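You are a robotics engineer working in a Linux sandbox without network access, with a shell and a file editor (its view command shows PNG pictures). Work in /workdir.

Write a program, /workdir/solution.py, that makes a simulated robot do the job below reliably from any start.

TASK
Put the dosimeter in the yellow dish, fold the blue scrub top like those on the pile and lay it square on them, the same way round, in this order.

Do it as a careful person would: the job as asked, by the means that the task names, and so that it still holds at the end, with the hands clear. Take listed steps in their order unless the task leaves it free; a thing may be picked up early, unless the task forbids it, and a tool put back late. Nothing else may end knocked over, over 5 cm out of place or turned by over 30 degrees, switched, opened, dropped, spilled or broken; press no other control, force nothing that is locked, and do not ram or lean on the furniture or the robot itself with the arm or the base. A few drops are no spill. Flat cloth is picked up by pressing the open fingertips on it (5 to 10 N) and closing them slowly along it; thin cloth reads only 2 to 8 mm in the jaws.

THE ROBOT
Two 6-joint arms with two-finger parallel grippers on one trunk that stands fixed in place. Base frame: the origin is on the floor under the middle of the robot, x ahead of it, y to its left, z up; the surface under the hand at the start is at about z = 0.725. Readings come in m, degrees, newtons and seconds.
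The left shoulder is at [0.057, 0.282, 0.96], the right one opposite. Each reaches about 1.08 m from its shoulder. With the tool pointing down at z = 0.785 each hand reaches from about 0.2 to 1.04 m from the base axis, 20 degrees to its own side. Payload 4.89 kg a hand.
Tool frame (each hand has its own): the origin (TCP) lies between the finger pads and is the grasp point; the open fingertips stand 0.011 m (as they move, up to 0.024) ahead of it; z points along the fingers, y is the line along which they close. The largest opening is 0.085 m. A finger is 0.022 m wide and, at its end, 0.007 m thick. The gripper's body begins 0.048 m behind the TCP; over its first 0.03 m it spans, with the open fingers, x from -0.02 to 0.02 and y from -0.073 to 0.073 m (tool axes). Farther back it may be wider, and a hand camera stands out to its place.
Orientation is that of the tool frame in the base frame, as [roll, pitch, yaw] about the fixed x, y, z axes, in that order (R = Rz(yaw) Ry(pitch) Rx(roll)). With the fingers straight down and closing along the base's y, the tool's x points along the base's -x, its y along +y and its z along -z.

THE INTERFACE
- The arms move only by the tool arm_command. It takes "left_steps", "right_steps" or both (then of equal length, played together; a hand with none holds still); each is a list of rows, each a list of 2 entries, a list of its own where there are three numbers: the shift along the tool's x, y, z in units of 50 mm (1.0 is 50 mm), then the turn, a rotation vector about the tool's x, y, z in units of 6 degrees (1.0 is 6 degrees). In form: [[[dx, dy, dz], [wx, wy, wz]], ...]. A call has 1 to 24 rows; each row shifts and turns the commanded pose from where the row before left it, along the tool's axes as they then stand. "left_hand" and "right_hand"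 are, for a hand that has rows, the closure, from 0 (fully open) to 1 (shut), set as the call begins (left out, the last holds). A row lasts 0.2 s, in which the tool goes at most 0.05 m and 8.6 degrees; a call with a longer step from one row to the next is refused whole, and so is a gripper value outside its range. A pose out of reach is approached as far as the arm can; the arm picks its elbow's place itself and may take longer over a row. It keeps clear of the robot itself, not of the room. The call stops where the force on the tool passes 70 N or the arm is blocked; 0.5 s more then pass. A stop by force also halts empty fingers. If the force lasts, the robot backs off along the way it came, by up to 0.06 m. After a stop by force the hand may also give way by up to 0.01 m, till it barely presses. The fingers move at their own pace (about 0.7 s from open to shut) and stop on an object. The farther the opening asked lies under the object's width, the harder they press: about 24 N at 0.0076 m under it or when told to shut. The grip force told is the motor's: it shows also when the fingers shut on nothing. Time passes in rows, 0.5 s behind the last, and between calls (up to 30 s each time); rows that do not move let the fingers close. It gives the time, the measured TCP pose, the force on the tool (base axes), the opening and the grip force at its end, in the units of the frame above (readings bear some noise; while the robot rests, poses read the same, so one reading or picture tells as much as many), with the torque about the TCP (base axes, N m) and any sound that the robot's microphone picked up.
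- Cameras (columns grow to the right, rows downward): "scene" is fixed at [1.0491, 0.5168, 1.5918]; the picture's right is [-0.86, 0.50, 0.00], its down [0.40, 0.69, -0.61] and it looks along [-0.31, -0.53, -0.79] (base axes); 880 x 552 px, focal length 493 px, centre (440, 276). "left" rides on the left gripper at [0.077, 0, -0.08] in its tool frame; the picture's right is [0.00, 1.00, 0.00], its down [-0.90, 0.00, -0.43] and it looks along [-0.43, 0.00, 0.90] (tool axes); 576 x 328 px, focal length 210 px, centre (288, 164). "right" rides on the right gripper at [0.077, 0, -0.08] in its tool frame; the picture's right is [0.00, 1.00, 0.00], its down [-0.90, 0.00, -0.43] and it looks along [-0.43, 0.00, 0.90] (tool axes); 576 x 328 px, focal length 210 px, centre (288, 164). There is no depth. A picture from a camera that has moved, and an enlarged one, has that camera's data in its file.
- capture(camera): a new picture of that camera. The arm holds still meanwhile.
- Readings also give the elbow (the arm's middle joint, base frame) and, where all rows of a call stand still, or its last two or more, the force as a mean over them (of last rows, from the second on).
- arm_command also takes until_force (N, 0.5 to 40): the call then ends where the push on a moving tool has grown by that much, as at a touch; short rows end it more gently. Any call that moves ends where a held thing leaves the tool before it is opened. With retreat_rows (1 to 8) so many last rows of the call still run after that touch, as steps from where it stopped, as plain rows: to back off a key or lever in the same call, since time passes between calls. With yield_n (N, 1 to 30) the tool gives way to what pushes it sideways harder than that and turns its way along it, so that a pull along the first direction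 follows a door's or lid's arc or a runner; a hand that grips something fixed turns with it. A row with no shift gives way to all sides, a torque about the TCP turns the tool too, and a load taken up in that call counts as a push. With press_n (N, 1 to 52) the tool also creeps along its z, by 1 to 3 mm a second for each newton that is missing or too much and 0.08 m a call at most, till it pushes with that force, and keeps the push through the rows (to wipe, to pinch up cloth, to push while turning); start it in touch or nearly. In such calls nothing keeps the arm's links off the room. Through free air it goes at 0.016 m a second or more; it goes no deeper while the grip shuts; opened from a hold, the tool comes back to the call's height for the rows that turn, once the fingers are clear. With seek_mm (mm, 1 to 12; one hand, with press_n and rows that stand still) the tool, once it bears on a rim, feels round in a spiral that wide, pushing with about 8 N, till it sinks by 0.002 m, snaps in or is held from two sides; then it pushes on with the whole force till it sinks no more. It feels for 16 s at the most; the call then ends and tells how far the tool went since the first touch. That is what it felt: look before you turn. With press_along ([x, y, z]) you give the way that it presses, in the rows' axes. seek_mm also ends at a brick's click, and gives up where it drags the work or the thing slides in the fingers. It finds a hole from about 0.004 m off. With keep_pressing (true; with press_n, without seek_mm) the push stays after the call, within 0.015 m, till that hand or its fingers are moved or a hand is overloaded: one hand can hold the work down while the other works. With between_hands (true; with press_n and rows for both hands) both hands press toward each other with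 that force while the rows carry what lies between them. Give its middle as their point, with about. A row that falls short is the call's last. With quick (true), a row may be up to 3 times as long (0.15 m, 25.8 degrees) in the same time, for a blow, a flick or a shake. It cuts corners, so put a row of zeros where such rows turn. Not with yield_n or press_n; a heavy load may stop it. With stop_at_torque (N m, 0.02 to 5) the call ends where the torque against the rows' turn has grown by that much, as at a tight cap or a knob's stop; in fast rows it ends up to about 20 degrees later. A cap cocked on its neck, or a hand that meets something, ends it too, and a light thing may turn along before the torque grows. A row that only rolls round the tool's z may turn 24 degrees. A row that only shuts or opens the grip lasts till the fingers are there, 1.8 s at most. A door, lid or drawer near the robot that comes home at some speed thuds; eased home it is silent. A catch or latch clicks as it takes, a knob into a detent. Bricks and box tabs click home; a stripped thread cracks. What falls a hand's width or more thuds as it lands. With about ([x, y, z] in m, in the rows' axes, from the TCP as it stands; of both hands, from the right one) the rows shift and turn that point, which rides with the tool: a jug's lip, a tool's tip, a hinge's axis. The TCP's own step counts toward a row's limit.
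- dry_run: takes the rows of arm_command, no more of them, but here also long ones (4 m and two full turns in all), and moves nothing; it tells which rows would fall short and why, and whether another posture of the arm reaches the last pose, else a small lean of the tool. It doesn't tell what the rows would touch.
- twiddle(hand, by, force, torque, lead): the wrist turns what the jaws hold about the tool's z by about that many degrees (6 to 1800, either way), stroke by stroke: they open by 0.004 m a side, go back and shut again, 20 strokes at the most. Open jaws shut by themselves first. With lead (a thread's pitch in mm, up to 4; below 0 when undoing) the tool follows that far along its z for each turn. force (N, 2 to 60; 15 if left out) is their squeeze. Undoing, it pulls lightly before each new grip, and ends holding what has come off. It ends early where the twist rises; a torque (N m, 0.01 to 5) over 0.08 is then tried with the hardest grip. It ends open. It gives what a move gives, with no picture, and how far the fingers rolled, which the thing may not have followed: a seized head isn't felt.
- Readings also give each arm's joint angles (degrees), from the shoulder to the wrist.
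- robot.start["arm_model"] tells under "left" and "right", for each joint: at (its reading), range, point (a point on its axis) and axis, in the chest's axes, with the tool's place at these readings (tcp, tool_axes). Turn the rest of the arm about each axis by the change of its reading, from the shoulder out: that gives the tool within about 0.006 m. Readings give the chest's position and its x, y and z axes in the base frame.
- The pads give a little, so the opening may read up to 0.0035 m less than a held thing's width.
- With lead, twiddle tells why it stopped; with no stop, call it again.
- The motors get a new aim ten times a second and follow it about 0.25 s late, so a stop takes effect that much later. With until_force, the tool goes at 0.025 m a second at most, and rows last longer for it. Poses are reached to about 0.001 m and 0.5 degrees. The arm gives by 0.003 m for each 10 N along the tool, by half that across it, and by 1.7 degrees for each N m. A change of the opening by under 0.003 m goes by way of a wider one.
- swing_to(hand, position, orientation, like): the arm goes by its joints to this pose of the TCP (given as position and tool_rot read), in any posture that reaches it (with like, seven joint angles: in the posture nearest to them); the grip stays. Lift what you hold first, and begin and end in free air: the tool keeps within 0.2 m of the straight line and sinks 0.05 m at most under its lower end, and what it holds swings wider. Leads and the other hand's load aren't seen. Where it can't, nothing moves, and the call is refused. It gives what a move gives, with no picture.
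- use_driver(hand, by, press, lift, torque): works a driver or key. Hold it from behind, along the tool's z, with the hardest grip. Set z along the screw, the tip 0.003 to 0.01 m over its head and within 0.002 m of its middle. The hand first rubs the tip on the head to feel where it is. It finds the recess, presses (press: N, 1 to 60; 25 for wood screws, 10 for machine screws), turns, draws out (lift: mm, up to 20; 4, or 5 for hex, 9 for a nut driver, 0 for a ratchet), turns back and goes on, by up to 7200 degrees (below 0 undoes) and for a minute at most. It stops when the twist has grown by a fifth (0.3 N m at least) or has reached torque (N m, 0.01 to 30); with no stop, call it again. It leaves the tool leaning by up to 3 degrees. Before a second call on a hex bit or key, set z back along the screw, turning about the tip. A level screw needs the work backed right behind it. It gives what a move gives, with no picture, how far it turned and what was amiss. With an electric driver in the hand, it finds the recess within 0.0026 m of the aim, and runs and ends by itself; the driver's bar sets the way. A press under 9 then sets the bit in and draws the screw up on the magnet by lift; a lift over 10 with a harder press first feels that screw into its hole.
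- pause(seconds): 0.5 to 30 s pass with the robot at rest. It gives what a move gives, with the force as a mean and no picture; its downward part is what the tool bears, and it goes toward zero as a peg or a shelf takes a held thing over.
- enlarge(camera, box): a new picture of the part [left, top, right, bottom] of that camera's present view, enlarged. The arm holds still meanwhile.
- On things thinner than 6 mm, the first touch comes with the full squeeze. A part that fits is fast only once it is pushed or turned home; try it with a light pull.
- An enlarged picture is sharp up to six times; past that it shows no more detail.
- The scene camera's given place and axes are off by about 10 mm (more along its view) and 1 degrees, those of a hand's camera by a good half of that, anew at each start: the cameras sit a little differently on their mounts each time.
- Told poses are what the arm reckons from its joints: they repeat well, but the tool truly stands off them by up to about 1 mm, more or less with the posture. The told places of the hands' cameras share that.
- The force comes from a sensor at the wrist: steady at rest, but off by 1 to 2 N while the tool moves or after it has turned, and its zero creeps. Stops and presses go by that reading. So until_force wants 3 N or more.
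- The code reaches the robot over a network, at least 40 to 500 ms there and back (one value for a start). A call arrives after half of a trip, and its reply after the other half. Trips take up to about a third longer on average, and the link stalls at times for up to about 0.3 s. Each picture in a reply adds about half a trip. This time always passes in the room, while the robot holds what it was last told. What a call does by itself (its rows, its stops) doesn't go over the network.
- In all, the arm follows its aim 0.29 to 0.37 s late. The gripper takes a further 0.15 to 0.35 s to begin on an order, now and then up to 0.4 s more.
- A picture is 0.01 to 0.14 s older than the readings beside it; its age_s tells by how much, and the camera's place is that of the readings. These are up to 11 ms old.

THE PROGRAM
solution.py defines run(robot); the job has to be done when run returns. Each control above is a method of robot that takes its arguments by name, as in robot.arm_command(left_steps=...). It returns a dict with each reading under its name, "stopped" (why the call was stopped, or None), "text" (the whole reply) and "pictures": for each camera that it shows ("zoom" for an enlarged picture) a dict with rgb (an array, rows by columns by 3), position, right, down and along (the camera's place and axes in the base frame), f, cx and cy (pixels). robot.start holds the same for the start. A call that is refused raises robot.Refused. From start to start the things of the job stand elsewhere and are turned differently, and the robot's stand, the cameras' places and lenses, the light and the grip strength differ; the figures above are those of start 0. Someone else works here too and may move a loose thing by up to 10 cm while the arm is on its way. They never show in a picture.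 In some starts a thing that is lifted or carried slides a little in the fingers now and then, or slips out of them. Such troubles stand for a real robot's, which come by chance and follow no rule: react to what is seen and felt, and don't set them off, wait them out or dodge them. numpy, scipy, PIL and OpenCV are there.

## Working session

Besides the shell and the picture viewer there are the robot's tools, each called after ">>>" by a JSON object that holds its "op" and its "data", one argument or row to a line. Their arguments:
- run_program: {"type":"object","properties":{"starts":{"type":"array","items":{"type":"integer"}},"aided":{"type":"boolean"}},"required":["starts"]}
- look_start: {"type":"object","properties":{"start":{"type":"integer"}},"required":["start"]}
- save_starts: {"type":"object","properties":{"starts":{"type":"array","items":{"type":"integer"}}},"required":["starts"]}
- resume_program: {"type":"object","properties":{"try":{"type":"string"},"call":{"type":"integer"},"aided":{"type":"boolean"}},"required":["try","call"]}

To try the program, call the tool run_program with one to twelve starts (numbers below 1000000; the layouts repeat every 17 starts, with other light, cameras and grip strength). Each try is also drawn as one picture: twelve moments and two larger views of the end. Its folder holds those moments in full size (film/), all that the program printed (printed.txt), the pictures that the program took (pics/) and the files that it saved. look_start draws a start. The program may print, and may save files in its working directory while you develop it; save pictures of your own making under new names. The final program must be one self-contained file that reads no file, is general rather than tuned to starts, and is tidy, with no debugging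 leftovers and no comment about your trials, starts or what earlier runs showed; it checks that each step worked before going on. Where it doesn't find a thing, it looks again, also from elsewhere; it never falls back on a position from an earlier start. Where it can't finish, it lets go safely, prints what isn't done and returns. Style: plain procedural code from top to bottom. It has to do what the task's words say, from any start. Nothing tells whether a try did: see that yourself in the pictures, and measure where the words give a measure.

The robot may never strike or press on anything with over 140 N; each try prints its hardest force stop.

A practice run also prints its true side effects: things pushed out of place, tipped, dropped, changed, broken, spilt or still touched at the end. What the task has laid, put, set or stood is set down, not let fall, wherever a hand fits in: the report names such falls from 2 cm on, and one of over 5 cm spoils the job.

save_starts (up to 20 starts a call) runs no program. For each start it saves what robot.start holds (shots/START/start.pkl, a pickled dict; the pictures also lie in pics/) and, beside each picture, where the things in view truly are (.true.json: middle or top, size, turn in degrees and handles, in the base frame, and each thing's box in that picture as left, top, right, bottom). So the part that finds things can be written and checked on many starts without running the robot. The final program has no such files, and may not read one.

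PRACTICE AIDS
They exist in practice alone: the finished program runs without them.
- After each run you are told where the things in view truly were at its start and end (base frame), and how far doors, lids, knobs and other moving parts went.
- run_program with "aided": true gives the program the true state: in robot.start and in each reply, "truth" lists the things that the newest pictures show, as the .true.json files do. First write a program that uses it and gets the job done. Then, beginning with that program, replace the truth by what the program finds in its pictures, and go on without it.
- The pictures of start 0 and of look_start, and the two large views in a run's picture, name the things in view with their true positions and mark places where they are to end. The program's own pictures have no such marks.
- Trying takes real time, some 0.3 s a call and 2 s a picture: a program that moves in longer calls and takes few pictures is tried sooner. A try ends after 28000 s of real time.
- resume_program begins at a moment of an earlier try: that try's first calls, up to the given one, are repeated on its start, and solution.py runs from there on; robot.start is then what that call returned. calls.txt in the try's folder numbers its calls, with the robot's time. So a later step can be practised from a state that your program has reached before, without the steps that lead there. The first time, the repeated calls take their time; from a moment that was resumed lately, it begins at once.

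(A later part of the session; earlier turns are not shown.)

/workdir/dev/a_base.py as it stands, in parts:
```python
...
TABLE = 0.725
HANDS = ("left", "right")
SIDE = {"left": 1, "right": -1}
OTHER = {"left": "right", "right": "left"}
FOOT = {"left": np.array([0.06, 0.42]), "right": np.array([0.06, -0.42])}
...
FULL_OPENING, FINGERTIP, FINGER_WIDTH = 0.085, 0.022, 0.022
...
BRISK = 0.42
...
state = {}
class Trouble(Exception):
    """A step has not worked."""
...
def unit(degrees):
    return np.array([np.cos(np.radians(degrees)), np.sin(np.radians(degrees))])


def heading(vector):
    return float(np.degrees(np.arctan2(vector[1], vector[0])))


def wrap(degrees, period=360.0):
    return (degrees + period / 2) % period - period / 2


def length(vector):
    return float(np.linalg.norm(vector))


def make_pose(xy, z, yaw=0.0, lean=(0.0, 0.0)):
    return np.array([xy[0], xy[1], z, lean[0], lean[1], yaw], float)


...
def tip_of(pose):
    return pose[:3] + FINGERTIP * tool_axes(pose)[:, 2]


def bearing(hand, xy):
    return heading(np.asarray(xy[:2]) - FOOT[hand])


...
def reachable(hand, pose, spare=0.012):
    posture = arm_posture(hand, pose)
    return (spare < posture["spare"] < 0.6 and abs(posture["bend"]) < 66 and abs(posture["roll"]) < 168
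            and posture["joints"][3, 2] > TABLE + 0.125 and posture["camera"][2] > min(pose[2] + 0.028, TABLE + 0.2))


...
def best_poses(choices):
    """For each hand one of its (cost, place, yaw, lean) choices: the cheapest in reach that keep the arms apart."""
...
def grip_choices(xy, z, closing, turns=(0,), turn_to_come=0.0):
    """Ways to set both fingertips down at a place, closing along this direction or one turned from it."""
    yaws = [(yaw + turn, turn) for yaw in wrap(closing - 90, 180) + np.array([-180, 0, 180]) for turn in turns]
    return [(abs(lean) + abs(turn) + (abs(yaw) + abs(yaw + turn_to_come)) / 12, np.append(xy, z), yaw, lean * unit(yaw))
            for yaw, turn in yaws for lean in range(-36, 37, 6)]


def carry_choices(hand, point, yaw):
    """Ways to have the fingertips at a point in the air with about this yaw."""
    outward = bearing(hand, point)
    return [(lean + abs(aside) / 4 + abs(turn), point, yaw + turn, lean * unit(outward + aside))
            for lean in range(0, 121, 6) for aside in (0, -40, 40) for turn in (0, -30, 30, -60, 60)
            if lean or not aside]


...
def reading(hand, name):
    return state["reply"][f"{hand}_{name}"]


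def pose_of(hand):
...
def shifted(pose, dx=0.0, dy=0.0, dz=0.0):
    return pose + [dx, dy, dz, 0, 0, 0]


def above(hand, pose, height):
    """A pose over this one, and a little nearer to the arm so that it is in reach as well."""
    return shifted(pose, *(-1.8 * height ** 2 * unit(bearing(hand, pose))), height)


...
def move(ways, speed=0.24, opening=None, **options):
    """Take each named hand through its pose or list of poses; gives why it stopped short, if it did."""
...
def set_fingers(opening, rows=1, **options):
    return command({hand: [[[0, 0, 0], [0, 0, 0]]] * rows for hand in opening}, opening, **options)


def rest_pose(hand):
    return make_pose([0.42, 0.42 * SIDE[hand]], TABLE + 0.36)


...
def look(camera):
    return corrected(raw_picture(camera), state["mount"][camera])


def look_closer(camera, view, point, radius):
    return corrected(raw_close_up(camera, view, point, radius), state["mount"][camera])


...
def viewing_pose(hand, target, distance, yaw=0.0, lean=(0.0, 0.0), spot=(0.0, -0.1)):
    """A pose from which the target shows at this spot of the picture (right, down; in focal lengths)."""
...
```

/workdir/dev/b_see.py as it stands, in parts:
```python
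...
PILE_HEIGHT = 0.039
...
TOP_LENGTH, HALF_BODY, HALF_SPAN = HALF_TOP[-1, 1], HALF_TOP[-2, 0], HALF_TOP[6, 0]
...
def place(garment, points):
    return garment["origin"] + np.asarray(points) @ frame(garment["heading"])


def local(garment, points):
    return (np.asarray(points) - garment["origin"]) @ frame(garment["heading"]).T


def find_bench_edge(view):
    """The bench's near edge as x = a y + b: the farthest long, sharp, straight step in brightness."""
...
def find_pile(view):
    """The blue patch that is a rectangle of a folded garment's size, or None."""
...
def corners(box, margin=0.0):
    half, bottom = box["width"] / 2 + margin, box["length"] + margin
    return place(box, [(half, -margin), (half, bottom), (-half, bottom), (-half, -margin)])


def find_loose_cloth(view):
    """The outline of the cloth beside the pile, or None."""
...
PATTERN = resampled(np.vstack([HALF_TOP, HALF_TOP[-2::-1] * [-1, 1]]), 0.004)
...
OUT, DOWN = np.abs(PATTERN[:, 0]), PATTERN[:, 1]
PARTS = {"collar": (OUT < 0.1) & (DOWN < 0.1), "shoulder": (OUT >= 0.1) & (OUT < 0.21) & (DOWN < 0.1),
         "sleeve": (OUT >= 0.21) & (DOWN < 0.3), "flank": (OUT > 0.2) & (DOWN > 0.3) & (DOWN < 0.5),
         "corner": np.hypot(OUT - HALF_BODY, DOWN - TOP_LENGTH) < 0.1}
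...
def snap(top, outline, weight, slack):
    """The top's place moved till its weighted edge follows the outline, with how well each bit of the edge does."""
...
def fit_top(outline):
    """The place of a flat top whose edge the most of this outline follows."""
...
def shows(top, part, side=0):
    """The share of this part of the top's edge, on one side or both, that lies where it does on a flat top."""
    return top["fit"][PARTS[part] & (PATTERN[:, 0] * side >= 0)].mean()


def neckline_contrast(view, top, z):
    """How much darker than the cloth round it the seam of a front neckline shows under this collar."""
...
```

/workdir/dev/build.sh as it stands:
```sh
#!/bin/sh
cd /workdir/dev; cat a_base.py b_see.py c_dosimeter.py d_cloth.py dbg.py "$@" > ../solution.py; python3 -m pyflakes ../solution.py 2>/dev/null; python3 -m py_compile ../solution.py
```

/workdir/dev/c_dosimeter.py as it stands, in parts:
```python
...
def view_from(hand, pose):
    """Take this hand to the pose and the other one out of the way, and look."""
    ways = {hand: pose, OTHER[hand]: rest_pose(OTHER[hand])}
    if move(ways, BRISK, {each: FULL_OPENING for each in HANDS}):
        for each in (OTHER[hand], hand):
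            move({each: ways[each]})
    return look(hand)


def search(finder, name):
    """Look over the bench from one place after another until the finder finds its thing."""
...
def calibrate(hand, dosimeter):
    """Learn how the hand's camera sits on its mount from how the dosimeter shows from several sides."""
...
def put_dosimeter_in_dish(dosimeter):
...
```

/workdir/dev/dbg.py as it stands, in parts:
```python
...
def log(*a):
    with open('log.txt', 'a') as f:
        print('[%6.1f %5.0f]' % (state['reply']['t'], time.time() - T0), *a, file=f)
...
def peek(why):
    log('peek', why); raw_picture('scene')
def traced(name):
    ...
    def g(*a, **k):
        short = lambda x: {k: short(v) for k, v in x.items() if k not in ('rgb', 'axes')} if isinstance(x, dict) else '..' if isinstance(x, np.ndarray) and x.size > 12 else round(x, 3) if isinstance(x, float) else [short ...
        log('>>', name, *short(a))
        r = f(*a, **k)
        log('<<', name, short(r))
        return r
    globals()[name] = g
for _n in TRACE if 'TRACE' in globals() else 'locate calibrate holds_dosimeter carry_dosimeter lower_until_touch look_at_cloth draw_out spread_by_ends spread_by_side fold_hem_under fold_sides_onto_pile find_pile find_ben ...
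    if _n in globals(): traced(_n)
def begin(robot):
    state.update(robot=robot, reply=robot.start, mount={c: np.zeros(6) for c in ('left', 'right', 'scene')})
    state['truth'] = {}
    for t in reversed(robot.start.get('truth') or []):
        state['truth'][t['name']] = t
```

View /workdir/pics/s.png

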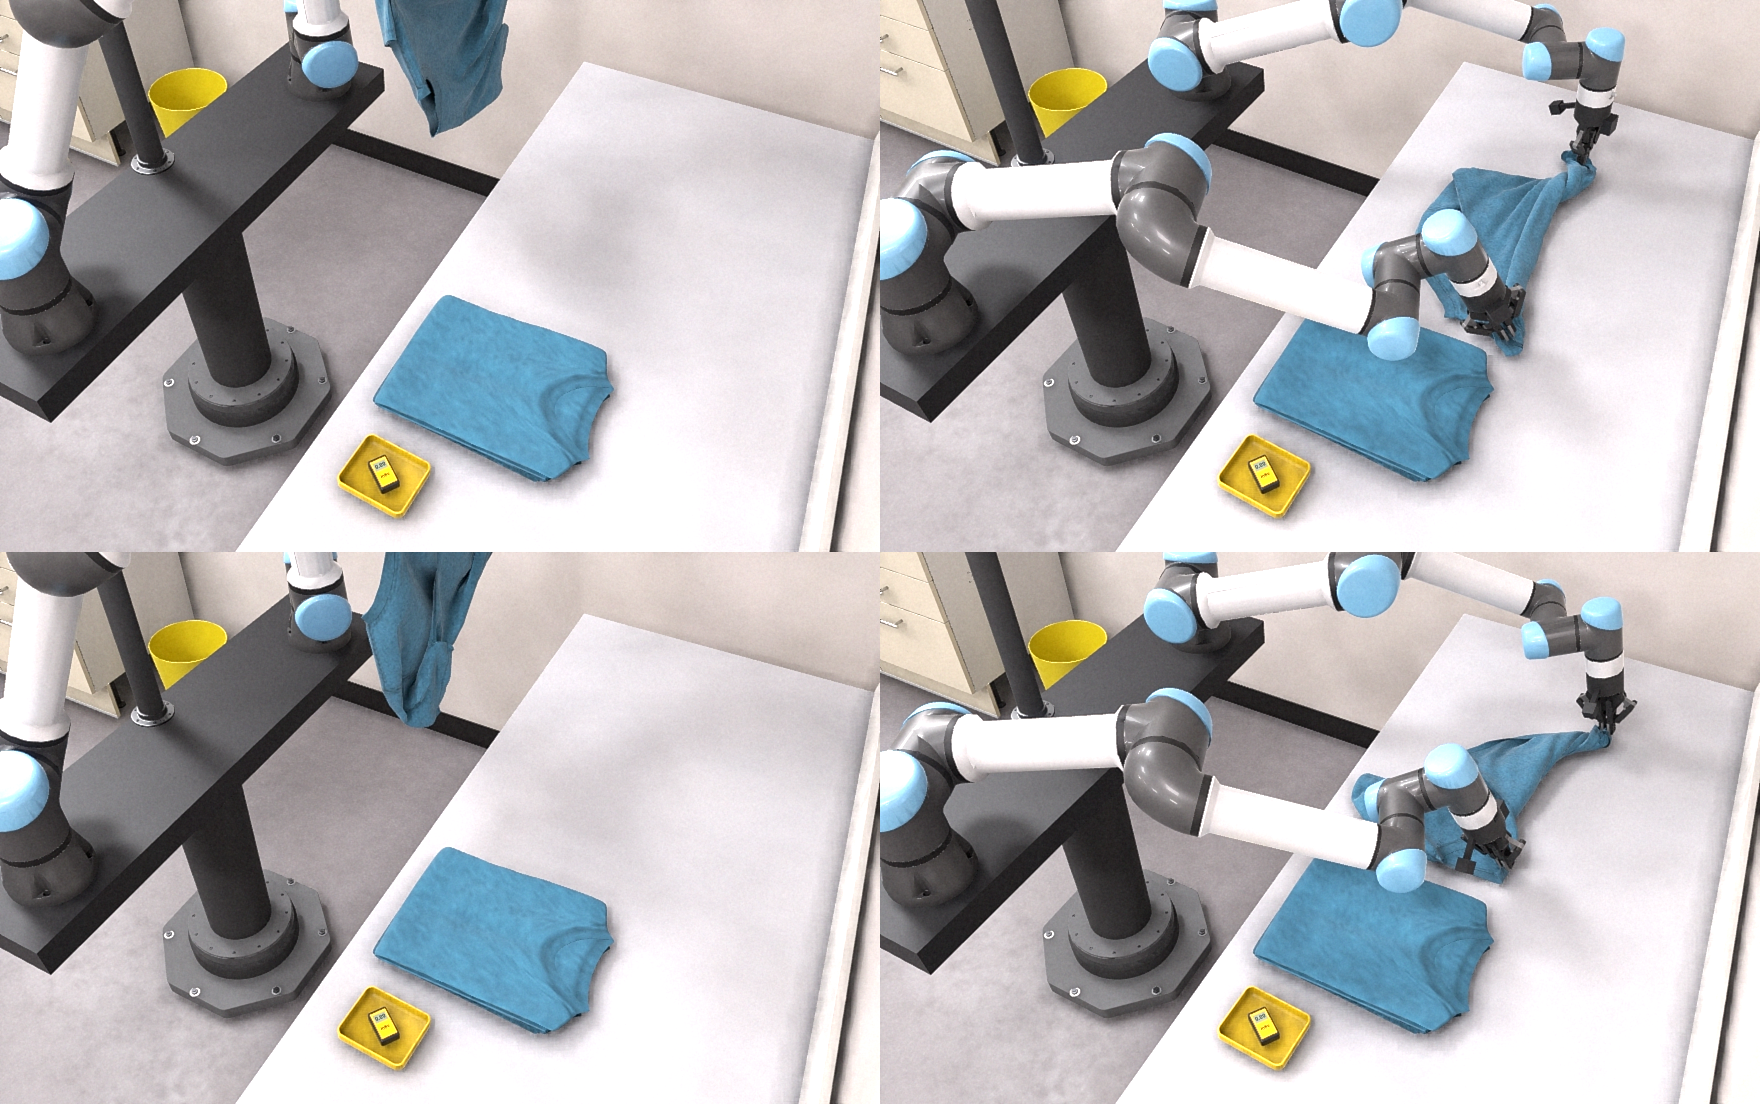

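```bash
cd /workdir; cp dev/d_cloth.py dev/old_d_cloth.txt; cat > dev/d_cloth.py <<'E'


# ---------------------------------------------------------------- holding cloth

ONE_LAYER, TWO_LAYERS = 0.032, 0.046
ANY_WAY = (0, -20, 20, -40, 40, -60, 60, 90)
REACH = np.array([(0.1, 1.025), (0.2, 1.078), (0.3, 1.088), (0.4, 1.072), (0.6, 1.02), (0.8, 0.915)])


def bench_edge(y):
    return float(state["edge"] @ [y, 1])


def pile_side():
    return corners(state["pile"])[:, 1].max()


def tips():
    return {hand: tip_of(pose_of(hand)) for hand in HANDS if hand in state["holding"]}


def facing(points):
    """The direction ahead of the line between the left and the right hand's place."""
    return wrap(heading(points["left"] - points["right"]) - 90) if len(points) == 2 else 0.0


def span_of(points):
    return length(points["left"] - points["right"])


def within_reach(hand, point):
    """The point, drawn in toward the arm's foot as far as the hand's reach at that height asks."""
    out = point[:2] - FOOT[hand]
    return np.append(FOOT[hand] + out * min(np.interp(point[2] - TABLE, *REACH.T) / length(out), 1), point[2])


def stations_between(first, last):
    """Places for the fingertips on their way, in reach and no farther apart than the cloth between them allows."""
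    turn = wrap(facing(last) - facing(first))
    count = int(np.ceil(max(*(length(last[hand] - first[hand]) / 0.19 for hand in last), abs(turn) / 28, 1)))
    for share in np.linspace(0, 1, count + 1)[1:]:
        points = {hand: first[hand] + share * (last[hand] - first[hand]) for hand in last}
        if len(points) == 2:
            span = span_of(first) + share * (span_of(last) - span_of(first))
            for settled in range(30):
                surplus = 1 - span / span_of(points)
                pull = (points["left"] - points["right"]) * (max(surplus, 0) if settled else surplus) / 2
                points = {hand: within_reach(hand, point - SIDE[hand] * pull) for hand, point in points.items()}
        yield {hand: within_reach(hand, point) for hand, point in points.items()}


def check_hold():
    for hand in state["holding"]:
        if reading(hand, "finger_gap") < 0.0009:
            raise Trouble(f"the {hand} hand has no hold on the cloth")


def carry(stations, speed=0.24, turn=0.0):
    """Take the fingertips that hold the cloth through stations; the fingers turn with the line between the hands."""
    steps = [tips()]
    for station in stations:
        steps += stations_between(steps[-1], {hand: np.add(point, [0, 0, TABLE]) for hand, point in station.items()})
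    ways = {hand: [pose_of(hand)] for hand in steps[0]}
    for number, points in enumerate(steps[1:], 1):
        turned = facing(points) - facing(steps[0]) + turn * min(2 * number / len(steps), 1)
        poses = best_poses({hand: carry_choices(hand, point, ways[hand][0][5] + turned) for hand, point in points.items()})
        for hand, pose in poses.items():
            ways[hand].append(pose)
    stopped = move({hand: way[1:] for hand, way in ways.items()}, speed)
    check_hold()
    if stopped:
        raise Trouble(f"the cloth could not be carried: {stopped}")


def pinch(spots, opening, turns=ANY_WAY, turn_to_come=0.0, level=TABLE):
    """Press each named hand's fingertips on the cloth at its (place, closing direction) and close them."""
    grips = best_poses({hand: grip_choices(point, level, closing, turns, turn_to_come)
                        for hand, (point, closing) in spots.items()})
    move({hand: above(hand, grip, 0.13) for hand, grip in grips.items()}, BRISK, {hand: opening for hand in grips})
    move({hand: [shifted(grip, dz=dz) for dz in (0.035, 0.014, 0.004, 0)] for hand, grip in grips.items()})
    set_fingers({hand: 0.0 for hand in grips}, 3, press_n=7)
    state["holding"] |= set(grips)
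    check_hold()


def let_go(*hands):
    set_fingers({hand: TWO_LAYERS for hand in hands})
    move({hand: [above(hand, pose_of(hand), height) for height in (0.045, 0.13)] for hand in hands})
    state["holding"] -= set(hands)


def tauten():
    """Draw the right hand away from the left one till the cloth between them pulls back."""
    away = tips()["right"] - tips()["left"]
    move({"right": shifted(pose_of("right"), *(0.11 * away / length(away)))}, 0.025, until_force=3)
    check_hold()


# ---------------------------------------------------------------- spreading and folding

FOLDED = 0.365


def look_at_cloth():
    """The loose cloth's outline and how the top would lie in it, with the view and the hand that took it."""
    hand = "right" if "left" in state["holding"] else "left"
    y = pile_side() + (0.42 if hand == "left" else 0.14)
    pose = make_pose([bench_edge(y) + 0.02, y], TABLE + 0.54, 0, (9, 0))
    while not reachable(hand, pose):
        pose[3:5] += 2 * unit(bearing(hand, pose) + 25)
    view = view_from(hand, pose)
    outline = find_loose_cloth(view)
    if outline is None:
        raise Trouble("the scrub top is nowhere to be seen")
    return dict(fit_top(outline), outline=outline, view=view, hand=hand)


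def faces_up(top):
    collar = snap(top, top["outline"], 1.0 * ((OUT < 0.15) & (DOWN < 0.1)), 0.005)
    closer = look_closer(top["hand"], top["view"], np.append(place(top, (0, 0.06)), TABLE), 0.13)
    return neckline_contrast(closer, collar, TABLE + 0.004) > 0.027


def inside_tip(outline, index, depth=0.02):
    """A place just inside the outline at a tip, and the direction in which the tip points."""
    inward = np.take(outline, [index - 20, index + 20], 0, mode="wrap").mean(0) - outline[index]
    return outline[index] + depth * inward / length(inward), heading(-inward)


def narrowest_tip(outline):
    """The place where the outline reaches out in its narrowest tongue."""
    before, after = np.roll(outline, 24, 0) - outline, np.roll(outline, -24, 0) - outline
    convex = after[:, 0] * before[:, 1] > after[:, 1] * before[:, 0]
    usable = convex & (np.linalg.norm(outline - FOOT["left"], axis=1) < 1.0)
    usable &= outline[:, 0] > bench_edge(outline[:, 1].mean())
    return inside_tip(outline, np.argmax(np.where(usable, np.linalg.norm(before + after, axis=1), 0)), 0.014)


def draw_out(pointing):
    """Lift the cloth clear with the left hand and lay it down at full length; gives the tip at its other end."""
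    tail, way = np.array([bench_edge(pile_side()) + 0.11, pile_side() + 0.08]), unit(70)
    turn = wrap(70 - pointing)
    if abs(pose_of("left")[5] + turn) > 140:
        turn -= 360 * np.sign(turn)
    carry([{"left": (*(tips()["left"][:2] + tail) / 2, 0.4)}, {"left": (*(tail - 0.08 * way), 0.8)}], 0.33,
          np.clip(turn, -140 - pose_of("left")[5], 140 - pose_of("left")[5]))
    peek("hang")
    carry([{"left": (*(tail + 0.44 * way), 0.17)}, {"left": (*(tail + 0.72 * way), 0.02)}])
    outline = look_at_cloth()["outline"]
    return inside_tip(outline, np.argmax(np.linalg.norm(outline - tips()["left"][:2], axis=1)))


def drag_on(y, depths, taut):
    """Hang the cloth before the bench, with the right hand at this y, and draw so much of it over the edge.

    Gives where each hand would have ended if it reached that far.
    """
    edge, first = bench_edge(y), tips()
    ys = {"right": y + 0.05 * taut, "left": y + 0.05 * taut + span_of(first)}
    carry([{hand: (*first[hand][:2], 0.2) for hand in HANDS}, {hand: (edge - 0.1, ys[hand], 0.58) for hand in HANDS}], 0.33)
    if taut:
        tauten()
    peek("hang")
    ys = {"right": y, "left": y + span_of(tips()) - 0.008 * taut}
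    ends = {hand: np.array([edge + depths[hand], ys[hand]]) for hand in HANDS}
    drawn = {}
    for hand in HANDS:
        arc = [(edge + depths[hand] * ahead, ys[hand], depths[hand] * up) for ahead, up in map(unit, range(10, 90, 2))]
        drawn[hand] = next(point for point in arc if length(point[:2] - FOOT[hand]) < np.interp(point[2], *REACH.T))
    landing = {"left": (*ends["left"], 0.015), "right": (ends["right"][0], max(y, pile_side() + 0.07), 0.015)}
    for hand, (x, across, z) in landing.items():
        landing[hand] = (min(x, FOOT[hand][0] + np.sqrt(REACH[0, 1] ** 2 - (across - FOOT[hand][1]) ** 2)), across, z)
    carry([{hand: (edge - 0.02, ys[hand], 0.24) for hand in HANDS}, drawn, drawn, landing])
    return ends


def spread_by_ends(tail):
    """Take the drawn-out cloth's other end as well and lay it out; gives where the left hand's hold would lie."""
    pinch({"right": tail}, ONE_LAYER)
    ends = drag_on(min(pile_side() + 0.05, 0.6 - bench_edge(0.2)), {"left": 0.46, "right": 0.46}, True)
    let_go("right")
    return ends["left"]


def spread_by_side(top, held):
    """Take the shoulder on the held side as well, and turn the top over so that its other side lies flat."""
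    pinch({"right": (place(top, (-0.17, 0.076)), top["heading"] + 90)}, ONE_LAYER, turn_to_come=-90 - top["heading"])
    drag_on(pile_side() + 0.11, {"left": 0.28 - held[0], "right": 0.43}, True)
    let_go(*HANDS)


def take_hem_corner(top):
    """Pinch the near hem corner with the left hand; gives where on the top that is."""
    index = np.argmax(local(top, top["outline"]) @ [-1, 1])
    point, _ = inside_tip(top["outline"], index, 0.03)
    pinch({"left": (point, top["heading"] + 90)}, ONE_LAYER)
    return local(top, point)


def fold_up_hem(top, held):
    """Lay the held hem corner on the shoulder of its side."""
    first, last = place(top, held), place(top, (held[0], 2 * FOLDED - held[1]))
    carry([{"left": (*(first + share * (last - first)), up)} for share, up in ((0.15, 0.08), (0.9, 0.07), (1, 0.016))])
    let_go("left")


def folded_length(top, across):
    """How far down from the neck the cloth reaches between these two places across the top."""
    points = local(top, top["outline"])
    points = points[(points[:, 0] > across[0]) & (points[:, 0] < across[1]) & (points[:, 1] > 0.29)]
    return float(np.median(points[:, 1])) if len(points) else 0.0


def turn_over(top, folded):
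    """Take both layers along the near side, and lay the top face up with its lower part under it."""
    downs = {"left": folded - 0.022, "right": max(2 * folded - TOP_LENGTH, 0.062) + 0.027}
    pinch({hand: (place(top, (-0.19, down)), top["heading"] + 90) for hand, down in downs.items()}, TWO_LAYERS,
          turn_to_come=-90 - top["heading"])
    drag_on(pile_side() + 0.04 + downs["right"], {"left": 0.39, "right": 0.39}, False)
    let_go(*HANDS)


def lay_on_pile(top, folded):
    """Take the top along its near fold line, and lay it on the pile with both sides folded under."""
    pile = state["pile"]
    half, flap = pile["width"] / 2, HALF_SPAN - pile["width"] / 2
    downs = {"left": folded - 0.024, "right": max(2 * folded - TOP_LENGTH, 0.04) + 0.022}
    pinch({hand: (place(top, (-half, down)), top["heading"] + 90) for hand, down in downs.items()}, TWO_LAYERS,
          (0, -15, 15, -30, 30), pile["heading"] - top["heading"])

    def station(along, up):
        return {hand: (*place(pile, (half - along, down + (pile["length"] - folded) / 2)), PILE_HEIGHT + up)
                for hand, down in downs.items()}

    upper = 2 * half - TWO_LAYERS / 2
    carry([{hand: (x + 0.1, y, 0.3) for hand, (x, y, _) in tips().items()}, station(flap + 0.03, upper + flap + 0.04)])
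    peek("hang")
    carry([station(-0.1, upper - 0.02)] * 3 + [station(-0.02, upper - 0.025), station(upper / 2, 0.66 * upper),
          station(upper, 0.045), station(upper + 0.011, 0.022)], 0.2)
    peek("laid")
    let_go(*HANDS)
E
python3 - <<'E'
s=open('/workdir/dev/c_dosimeter.py').read()
s=s.replace('''    """Take this hand to the pose and the other one out of the way, and look."""
    ways = {hand: pose, OTHER[hand]: rest_pose(OTHER[hand])}
    if move(ways, BRISK, {each: FULL_OPENING for each in HANDS}):
        for each in (OTHER[hand], hand):
''','''    """Take this hand to the pose and the other one, if it is free, out of the way, and look."""
    ways = {hand: pose} if state["holding"] else {OTHER[hand]: rest_pose(OTHER[hand]), hand: pose}
    if move(ways, BRISK, {each: FULL_OPENING for each in ways}):
        for each in ways:
''')
open('/workdir/dev/c_dosimeter.py','w').write(s)
s=open('/workdir/dev/dbg.py').read()
s=s.replace("fold_hem_under fold_sides_onto_pile","faces_up neckline_contrast take_hem_corner fold_up_hem folded_length turn_over lay_on_pile pinch tauten")
s=s.replace("not in ('rgb', 'axes')","not in ('rgb', 'axes', 'view')")
s=s.replace("state.update(robot=robot,","state.update(holding=set(), robot=robot,")
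open('/workdir/dev/dbg.py','w').write(s)
E
cat > dev/e7.py <<'E'

def look_at_pile():
    middle = np.append(place(state['pile'], (0, 0.18)), TABLE + PILE_HEIGHT)
    return view_from('right', viewing_pose('right', middle, 0.5, 0, (-8, 0), (0, -0.12)))
def side_views():
    middle = np.append(place(state['pile'], (0, 0.18)), TABLE + PILE_HEIGHT)
    look_closer('right', look_at_pile(), middle, 0.25); look('scene')
    for hand in HANDS:
        b = bearing(hand, middle)
        v = view_from(hand, viewing_pose(hand, middle, 0.45, b, 30 * unit(b), (0, -0.12))); look_closer(hand, v, middle, 0.17)
def truth_says(top):
    t = state['truth'].get('blue scrub top')
    if not t: return None
    c = local(top, np.array(t['own_corners'])[:, :2]); n = local(top, t['neck'][:2])
    log('truth local', c.tolist() and np.round(c, 3).tolist(), n)
    return length(n - [0, 0.016]) < 0.07, c[2, 0] < c[3, 0]
def flat_side(top):
    ok = top['score'] > 0.55 and -165 < top['heading'] < -65 and shows(top, 'shoulder', -1) > 0.4
    log('flat_side', ok, {p: round(shows(top, p, -1), 2) for p in PARTS})
    t = truth_says(top)
    return ok and (t is None or t[0])
def face(top):
    f = faces_up(top); t = truth_says(top)
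    return f if t is None else t[1]
def spread_out(tip):
    for attempt in range(2):
        pinch({'left': tip}, ONE_LAYER)
        tail = draw_out(tip[1])
        held = spread_by_ends(tail)
        top = look_at_cloth()
        if flat_side(top):
            return top, local(top, held)
        if attempt == 0:
            tip = draw_out(90)
            let_go('left'); move({'right': rest_pose('right')}, BRISK)
    raise Trouble('not spread')
def job(robot):
    global ONE_LAYER
    f = robot.start['pictures']['scene']['f']
    ONE_LAYER, first = VAR.get(f, (0.032, 0))
    log('variant', f, ONE_LAYER, first)
    state['pile'] = search(find_pile, 'pile')
    dosimeter = calibrate('right', calibrate('left', None))
    put_dosimeter_in_dish(dosimeter)
    state['pile'] = find_pile(look_at_pile())
    state['edge'] = np.array([0, 0.6])
    state['cloth'] = True
    state['edge'] = find_bench_edge(view_from('left', make_pose([0.58, pile_side() + 0.42], TABLE + 0.5, 0, (3, 0))))
    outline = look_at_cloth()['outline']
    tip = narrowest_tip(outline)
    t = state['truth'].get('blue scrub top')
    if t:
        c = np.array(t['own_corners'][0][:2]); g = {'origin': c, 'heading': heading(np.array(t['neck'][:2]) - c)}
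        p = local(g, outline)
        near = np.linalg.norm(p - [(0, 0), (-0.1, -0.02)][first], axis=1) < 0.035
        tip = inside_tip(outline, np.argmax(np.where(near, p @ [(0, 1), (-1, 1)][first], -9)), [0.014, 0.02][first])
    top, held = spread_out(tip)
    for flips in range(3):
        log('held', held)
        if not face(top) and length(held - (-0.2, TOP_LENGTH - 0.02)) < 0.07:
            break
        if flips == 2: raise Trouble('flips')
        spread_by_side(top, held)
        top = look_at_cloth()
        if not flat_side(top): raise Trouble('side not flat')
        face(top)
        held = take_hem_corner(top)
    fold_up_hem(top, held)
    new = look_at_cloth()
    top = snap(dict(top, outline=new['outline']), new['outline'], 1.0 * (PATTERN[:, 0] < 0.08) * (DOWN < 0.33), 0.014)
    truth_says(top)
    folded = folded_length(top, (-0.2, -0.17))
    turn_over(top, float(np.clip(folded, 0.34, 0.4)))
    top = look_at_cloth(); flat_side(top); face(top)
    folded = folded_length(top, (-0.16, 0.1))
    lay_on_pile(top, float(np.clip(folded, 0.33, 0.42)))
    side_views()
def run(robot):
    begin(robot)
    try:
        job(robot)
    except Exception:
        log(traceback.format_exc())
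        print(traceback.format_exc()[-200:])
VAR = {492.7: (0.032, 0), 532.3: (0.032, 1), 579.6: (0.038, 1), 754.1: (0.028, 0), 510.0: (0.032, 0), 588.0: (0.032, 1)}
E
dev/build.sh e7.py; cat dev/mock2.py dev/mock.py; grep variant runs/005*/log.txt
```

```text
"""mock with a crude renderer: flat polygons"""
import sys; sys.path.insert(0,'/workdir/dev')
from mock import *
import cv2,os
os.makedirs('/tmp/mk',exist_ok=True); os.chdir('/tmp/mk'); os.system('rm -f *')
LAY=json.load(open('/workdir/dev/layouts.json'))
class M2(Mock):
    def __init__(s,m,st):
        super().__init__(m,st); s.l=LAY[str(st)]; s.dos=np.array(s.l['dos'][:2]); s.held=None
    def arm_command(s,**k):
        r=super().arm_command(**k)
        for h in ('left','right'):
            p=np.array(r[h+'_position'])
            if k.get(h+'_hand')==1 and np.linalg.norm(p[:2]-s.dos)<.03: s.held=h; r[h+'_finger_gap']=.031
            elif h+'_hand' in k and s.held==h: s.held=None; s.dos=p[:2]
        return r
    def render(s,cam,box=None):
        if cam=='scene': return s.start['pictures']['scene']
        R=Rotation.from_euler('xyz',s.r[cam+'_tool_rot'],degrees=True).as_matrix(); a=np.radians(25.5)
        p=dict(position=np.array(s.r[cam+'_position'])+R@[.077,0,-.08],right=R@[0,1,0],down=R@[-np.cos(a),0,-np.sin(a)],along=R@[-np.sin(a),0,np.cos(a)],f=210.,cx=288.,cy=164.,rgb=np.full((328,576,3),150,'u1'))
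        if box: z=576/(box[2]-box[0]); assert box[0]>=0 and box[2]<=576 and box[1]>=0 and box[3]<=328; p.update(f=210*z,cx=(288-box[0])*z,cy=(164-box[1])*z)
        v=s.m.corrected(p,np.array([.005,-.004,.008,.01,0,.005]))
        def rect(c,w,l,yaw,z,col):
            q=s.m.place({'origin':np.array(c[:2]),'heading':yaw},np.array([(1,1),(1,-1),(-1,-1),(-1,1)])*[w/2,l/2]); q=np.column_stack([q,[z]*4])
            if ((q-v['position'])@v['axes'])[:,2].min()>.02: cv2.fillConvexPoly(p['rgb'],(s.m.to_pixels(v,q)*16).astype('i4'),col,cv2.LINE_AA,4)
        for yy in np.arange(-.8,.9,.1): rect((s.l['xe']-.1,yy),.11,.2,0,.725,(100,100,100))
        rect(s.l['c'],.286,.36,s.l['yaw'],.76,(40,90,110)); rect(s.l['dish'],.1,.12,20,.747,(200,170,30)); rect(s.l['top'],.2,.2,30,.73,(40,90,110))
        rect(s.dos,.034,.058,30,.742,(20,20,20)); rect(s.dos,.028,.049,30,.742,(200,170,30))
        return p
    def capture(s,camera): return dict(s.r,pictures={camera:s.render(camera)})
    def enlarge(s,camera,box): return dict(s.r,pictures={'zoom':s.render(camera,box)})
for st in sys.argv[1:]:
    m=load(); rb=M2(m,int(st)); print('start',st); m.run(rb); print(' t',rb.r['t'])
"""Kinematic stand-in for the robot: checks rows and reach, returns the start pictures."""
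import sys, pickle, json, numpy as np, importlib.util
from scipy.spatial.transform import Rotation
def load(path='/workdir/solution.py'):
    sp=importlib.util.spec_from_file_location('sol',path); m=importlib.util.module_from_spec(sp); sp.loader.exec_module(m); return m
class Refused(Exception): pass
class Mock:
    Refused=Refused
    def __init__(s,m,start):
        s.m=m; s.start=pickle.load(open(f'/workdir/shots/{start}/start.pkl','rb'))
        s.start['truth']=sum([json.load(open(f'/workdir/shots/{start}/pics/000_{c}.true.json'))['things'] for c in ('scene','left','right')],[])
        s.r=dict(s.start); s.n=0
    def arm_command(s,**k):
        r=dict(s.r); m=s.m; s.n+=1; lens=set()
        for h in ('left','right'):
            rows=k.get(h+'_steps')
            if not rows:
                assert h+'_hand' not in k; continue
            lens.add(len(rows)); assert len(rows)<=24
            p=np.array(r[h+'_position']); R=Rotation.from_euler('xyz',r[h+'_tool_rot'],degrees=True); bad=None
            for i,(d,w) in enumerate(rows):
                q=3 if k.get('quick') else 1
                assert np.linalg.norm(d)<=1.0*q and np.linalg.norm(w)*6<=8.6*q,(d,w)
                p=p+R.apply(np.array(d)*.05); R=R*Rotation.from_rotvec(np.array(w)*6,degrees=True)
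                r[h+'_position']=p.tolist(); r[h+'_tool_rot']=R.as_euler('xyz',degrees=True).tolist()
                old=m.state['reply']; m.state['reply']=r; P=m.pose_of(h); m.state['reply']=old
                po=m.arm_posture(h,P); j=list(r[h+'_joint angles']); j[-1]=po['roll']; j[0]=po['roll']-m.SIDE[h]*P[5]; r[h+'_joint angles']=j
                if not m.reachable(h,P,0.002): bad=(i,P.round(2).tolist(),{a:np.round(b,3).tolist() for a,b in po.items()})
            if bad: print('  UNREACH',s.n,h,bad)
            if h+'_hand' in k: r[h+'_finger_gap']=max(0.004,0.085*(1-k[h+'_hand']))
        assert len(lens)==1
        r['t']+=0.2*lens.pop()+1.0; r['stopped']=None; s.r=r; return r
    def capture(s,camera): return dict(s.r)
    def pause(s,seconds): s.r=dict(s.r,t=s.r['t']+seconds); return s.r
if __name__=='__main__':
    import warnings; warnings.simplefilter('ignore')
    for st in sys.argv[1:]:
        m=load(); rb=Mock(m,int(st)); print('start',st); m.run(rb); print(' t',rb.r['t'])
runs/005_start0/log.txt:[   0.0     0] variant 492.7 0.18 None
runs/005_start1/log.txt:[   0.0     0] variant 532.3 0.21 None
runs/005_start12/log.txt:[   0.0     0] variant 510.0 0.21 0.07
runs/005_start3/log.txt:[   0.0     0] variant 579.6 0.15 None
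runs/005_start5/log.txt:[   0.0     0] variant 588.0 0.18 None
runs/005_start8/log.txt:[   0.0     0] variant 754.1 0.18 0.07
```

```bash
cd /workdir && ls -la . dev && wc -l dev/*.py && cat dev/build.sh
```

```text
.:
total 80
drwxr-xr-x  8 agent agent  4096 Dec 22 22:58 .
drwxr-xr-x 22 root  root   4096 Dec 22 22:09 ..
drwxr-xr-x  2 agent agent  4096 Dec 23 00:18 __pycache__
drwxr-xr-x  2 agent agent  4096 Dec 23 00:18 dev
drwxr-xr-x  2 agent agent  4096 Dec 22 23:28 pics
drwxr-xr-x 31 agent agent  4096 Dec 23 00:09 runs
drwxr-xr-x 19 agent agent  4096 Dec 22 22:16 shots
-rw-r--r--  1 agent agent 48036 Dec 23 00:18 solution.py
drwxr-xr-x  3 agent agent  4096 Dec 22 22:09 start0

dev:
total 144
drwxr-xr-x 2 agent agent  4096 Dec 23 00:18 .
drwxr-xr-x 8 agent agent  4096 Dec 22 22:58 ..
-rw-r--r-- 1 agent agent 14282 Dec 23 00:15 a_base.py
-rw-r--r-- 1 agent agent  9927 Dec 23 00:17 b_see.py
-rwxr-xr-x 1 agent agent   191 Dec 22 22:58 build.sh
-rw-r--r-- 1 agent agent  5728 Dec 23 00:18 c_dosimeter.py
-rw-r--r-- 1 agent agent 11395 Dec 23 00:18 d_cloth.py
-rw-r--r-- 1 agent agent  2930 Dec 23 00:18 dbg.py
-rw-r--r-- 1 agent agent   829 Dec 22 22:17 e1.py
-rw-r--r-- 1 agent agent   700 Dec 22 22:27 e2.py
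-rw-r--r-- 1 agent agent  3799 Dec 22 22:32 e3.py
-rw-r--r-- 1 agent agent  2513 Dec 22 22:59 e5.py
-rw-r--r-- 1 agent agent  1311 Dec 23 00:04 e6.py
-rw-r--r-- 1 agent agent  3774 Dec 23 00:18 e7.py
-rw-r--r-- 1 agent agent  2180 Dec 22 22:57 layouts.json
-rw-r--r-- 1 agent agent  1178 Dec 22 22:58 lib.py
-rw-r--r-- 1 agent agent  3088 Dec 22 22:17 lib0.py
-rw-r--r-- 1 agent agent   363 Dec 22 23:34 mkstate.py
-rw-r--r-- 1 agent agent  2381 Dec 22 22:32 mock.py
-rw-r--r-- 1 agent agent  2307 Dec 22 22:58 mock2.py
-rw-r--r-- 1 agent agent 10670 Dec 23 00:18 old_d_cloth.txt
-rw-r--r-- 1 agent agent   763 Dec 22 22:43 sheet.py
-rw-r--r-- 1 agent agent   454 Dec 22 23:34 st.py
-rw-r--r-- 1 agent agent  1503 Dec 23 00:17 tops.py
-rw-r--r-- 1 agent agent  1533 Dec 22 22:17 vis.py
  325 dev/a_base.py
  200 dev/b_see.py
  118 dev/c_dosimeter.py
  241 dev/d_cloth.py
   53 dev/dbg.py
   17 dev/e1.py
   15 dev/e2.py
   68 dev/e3.py
   54 dev/e5.py
   27 dev/e6.py
   85 dev/e7.py
   20 dev/lib.py
   71 dev/lib0.py
    5 dev/mkstate.py
   38 dev/mock.py
   33 dev/mock2.py
   14 dev/sheet.py
    2 dev/st.py
   24 dev/tops.py
   27 dev/vis.py
 1437 total
#!/bin/sh
cd /workdir/dev; cat a_base.py b_see.py c_dosimeter.py d_cloth.py dbg.py "$@" > ../solution.py; python3 -m pyflakes ../solution.py 2>/dev/null; python3 -m py_compile ../solution.py
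```

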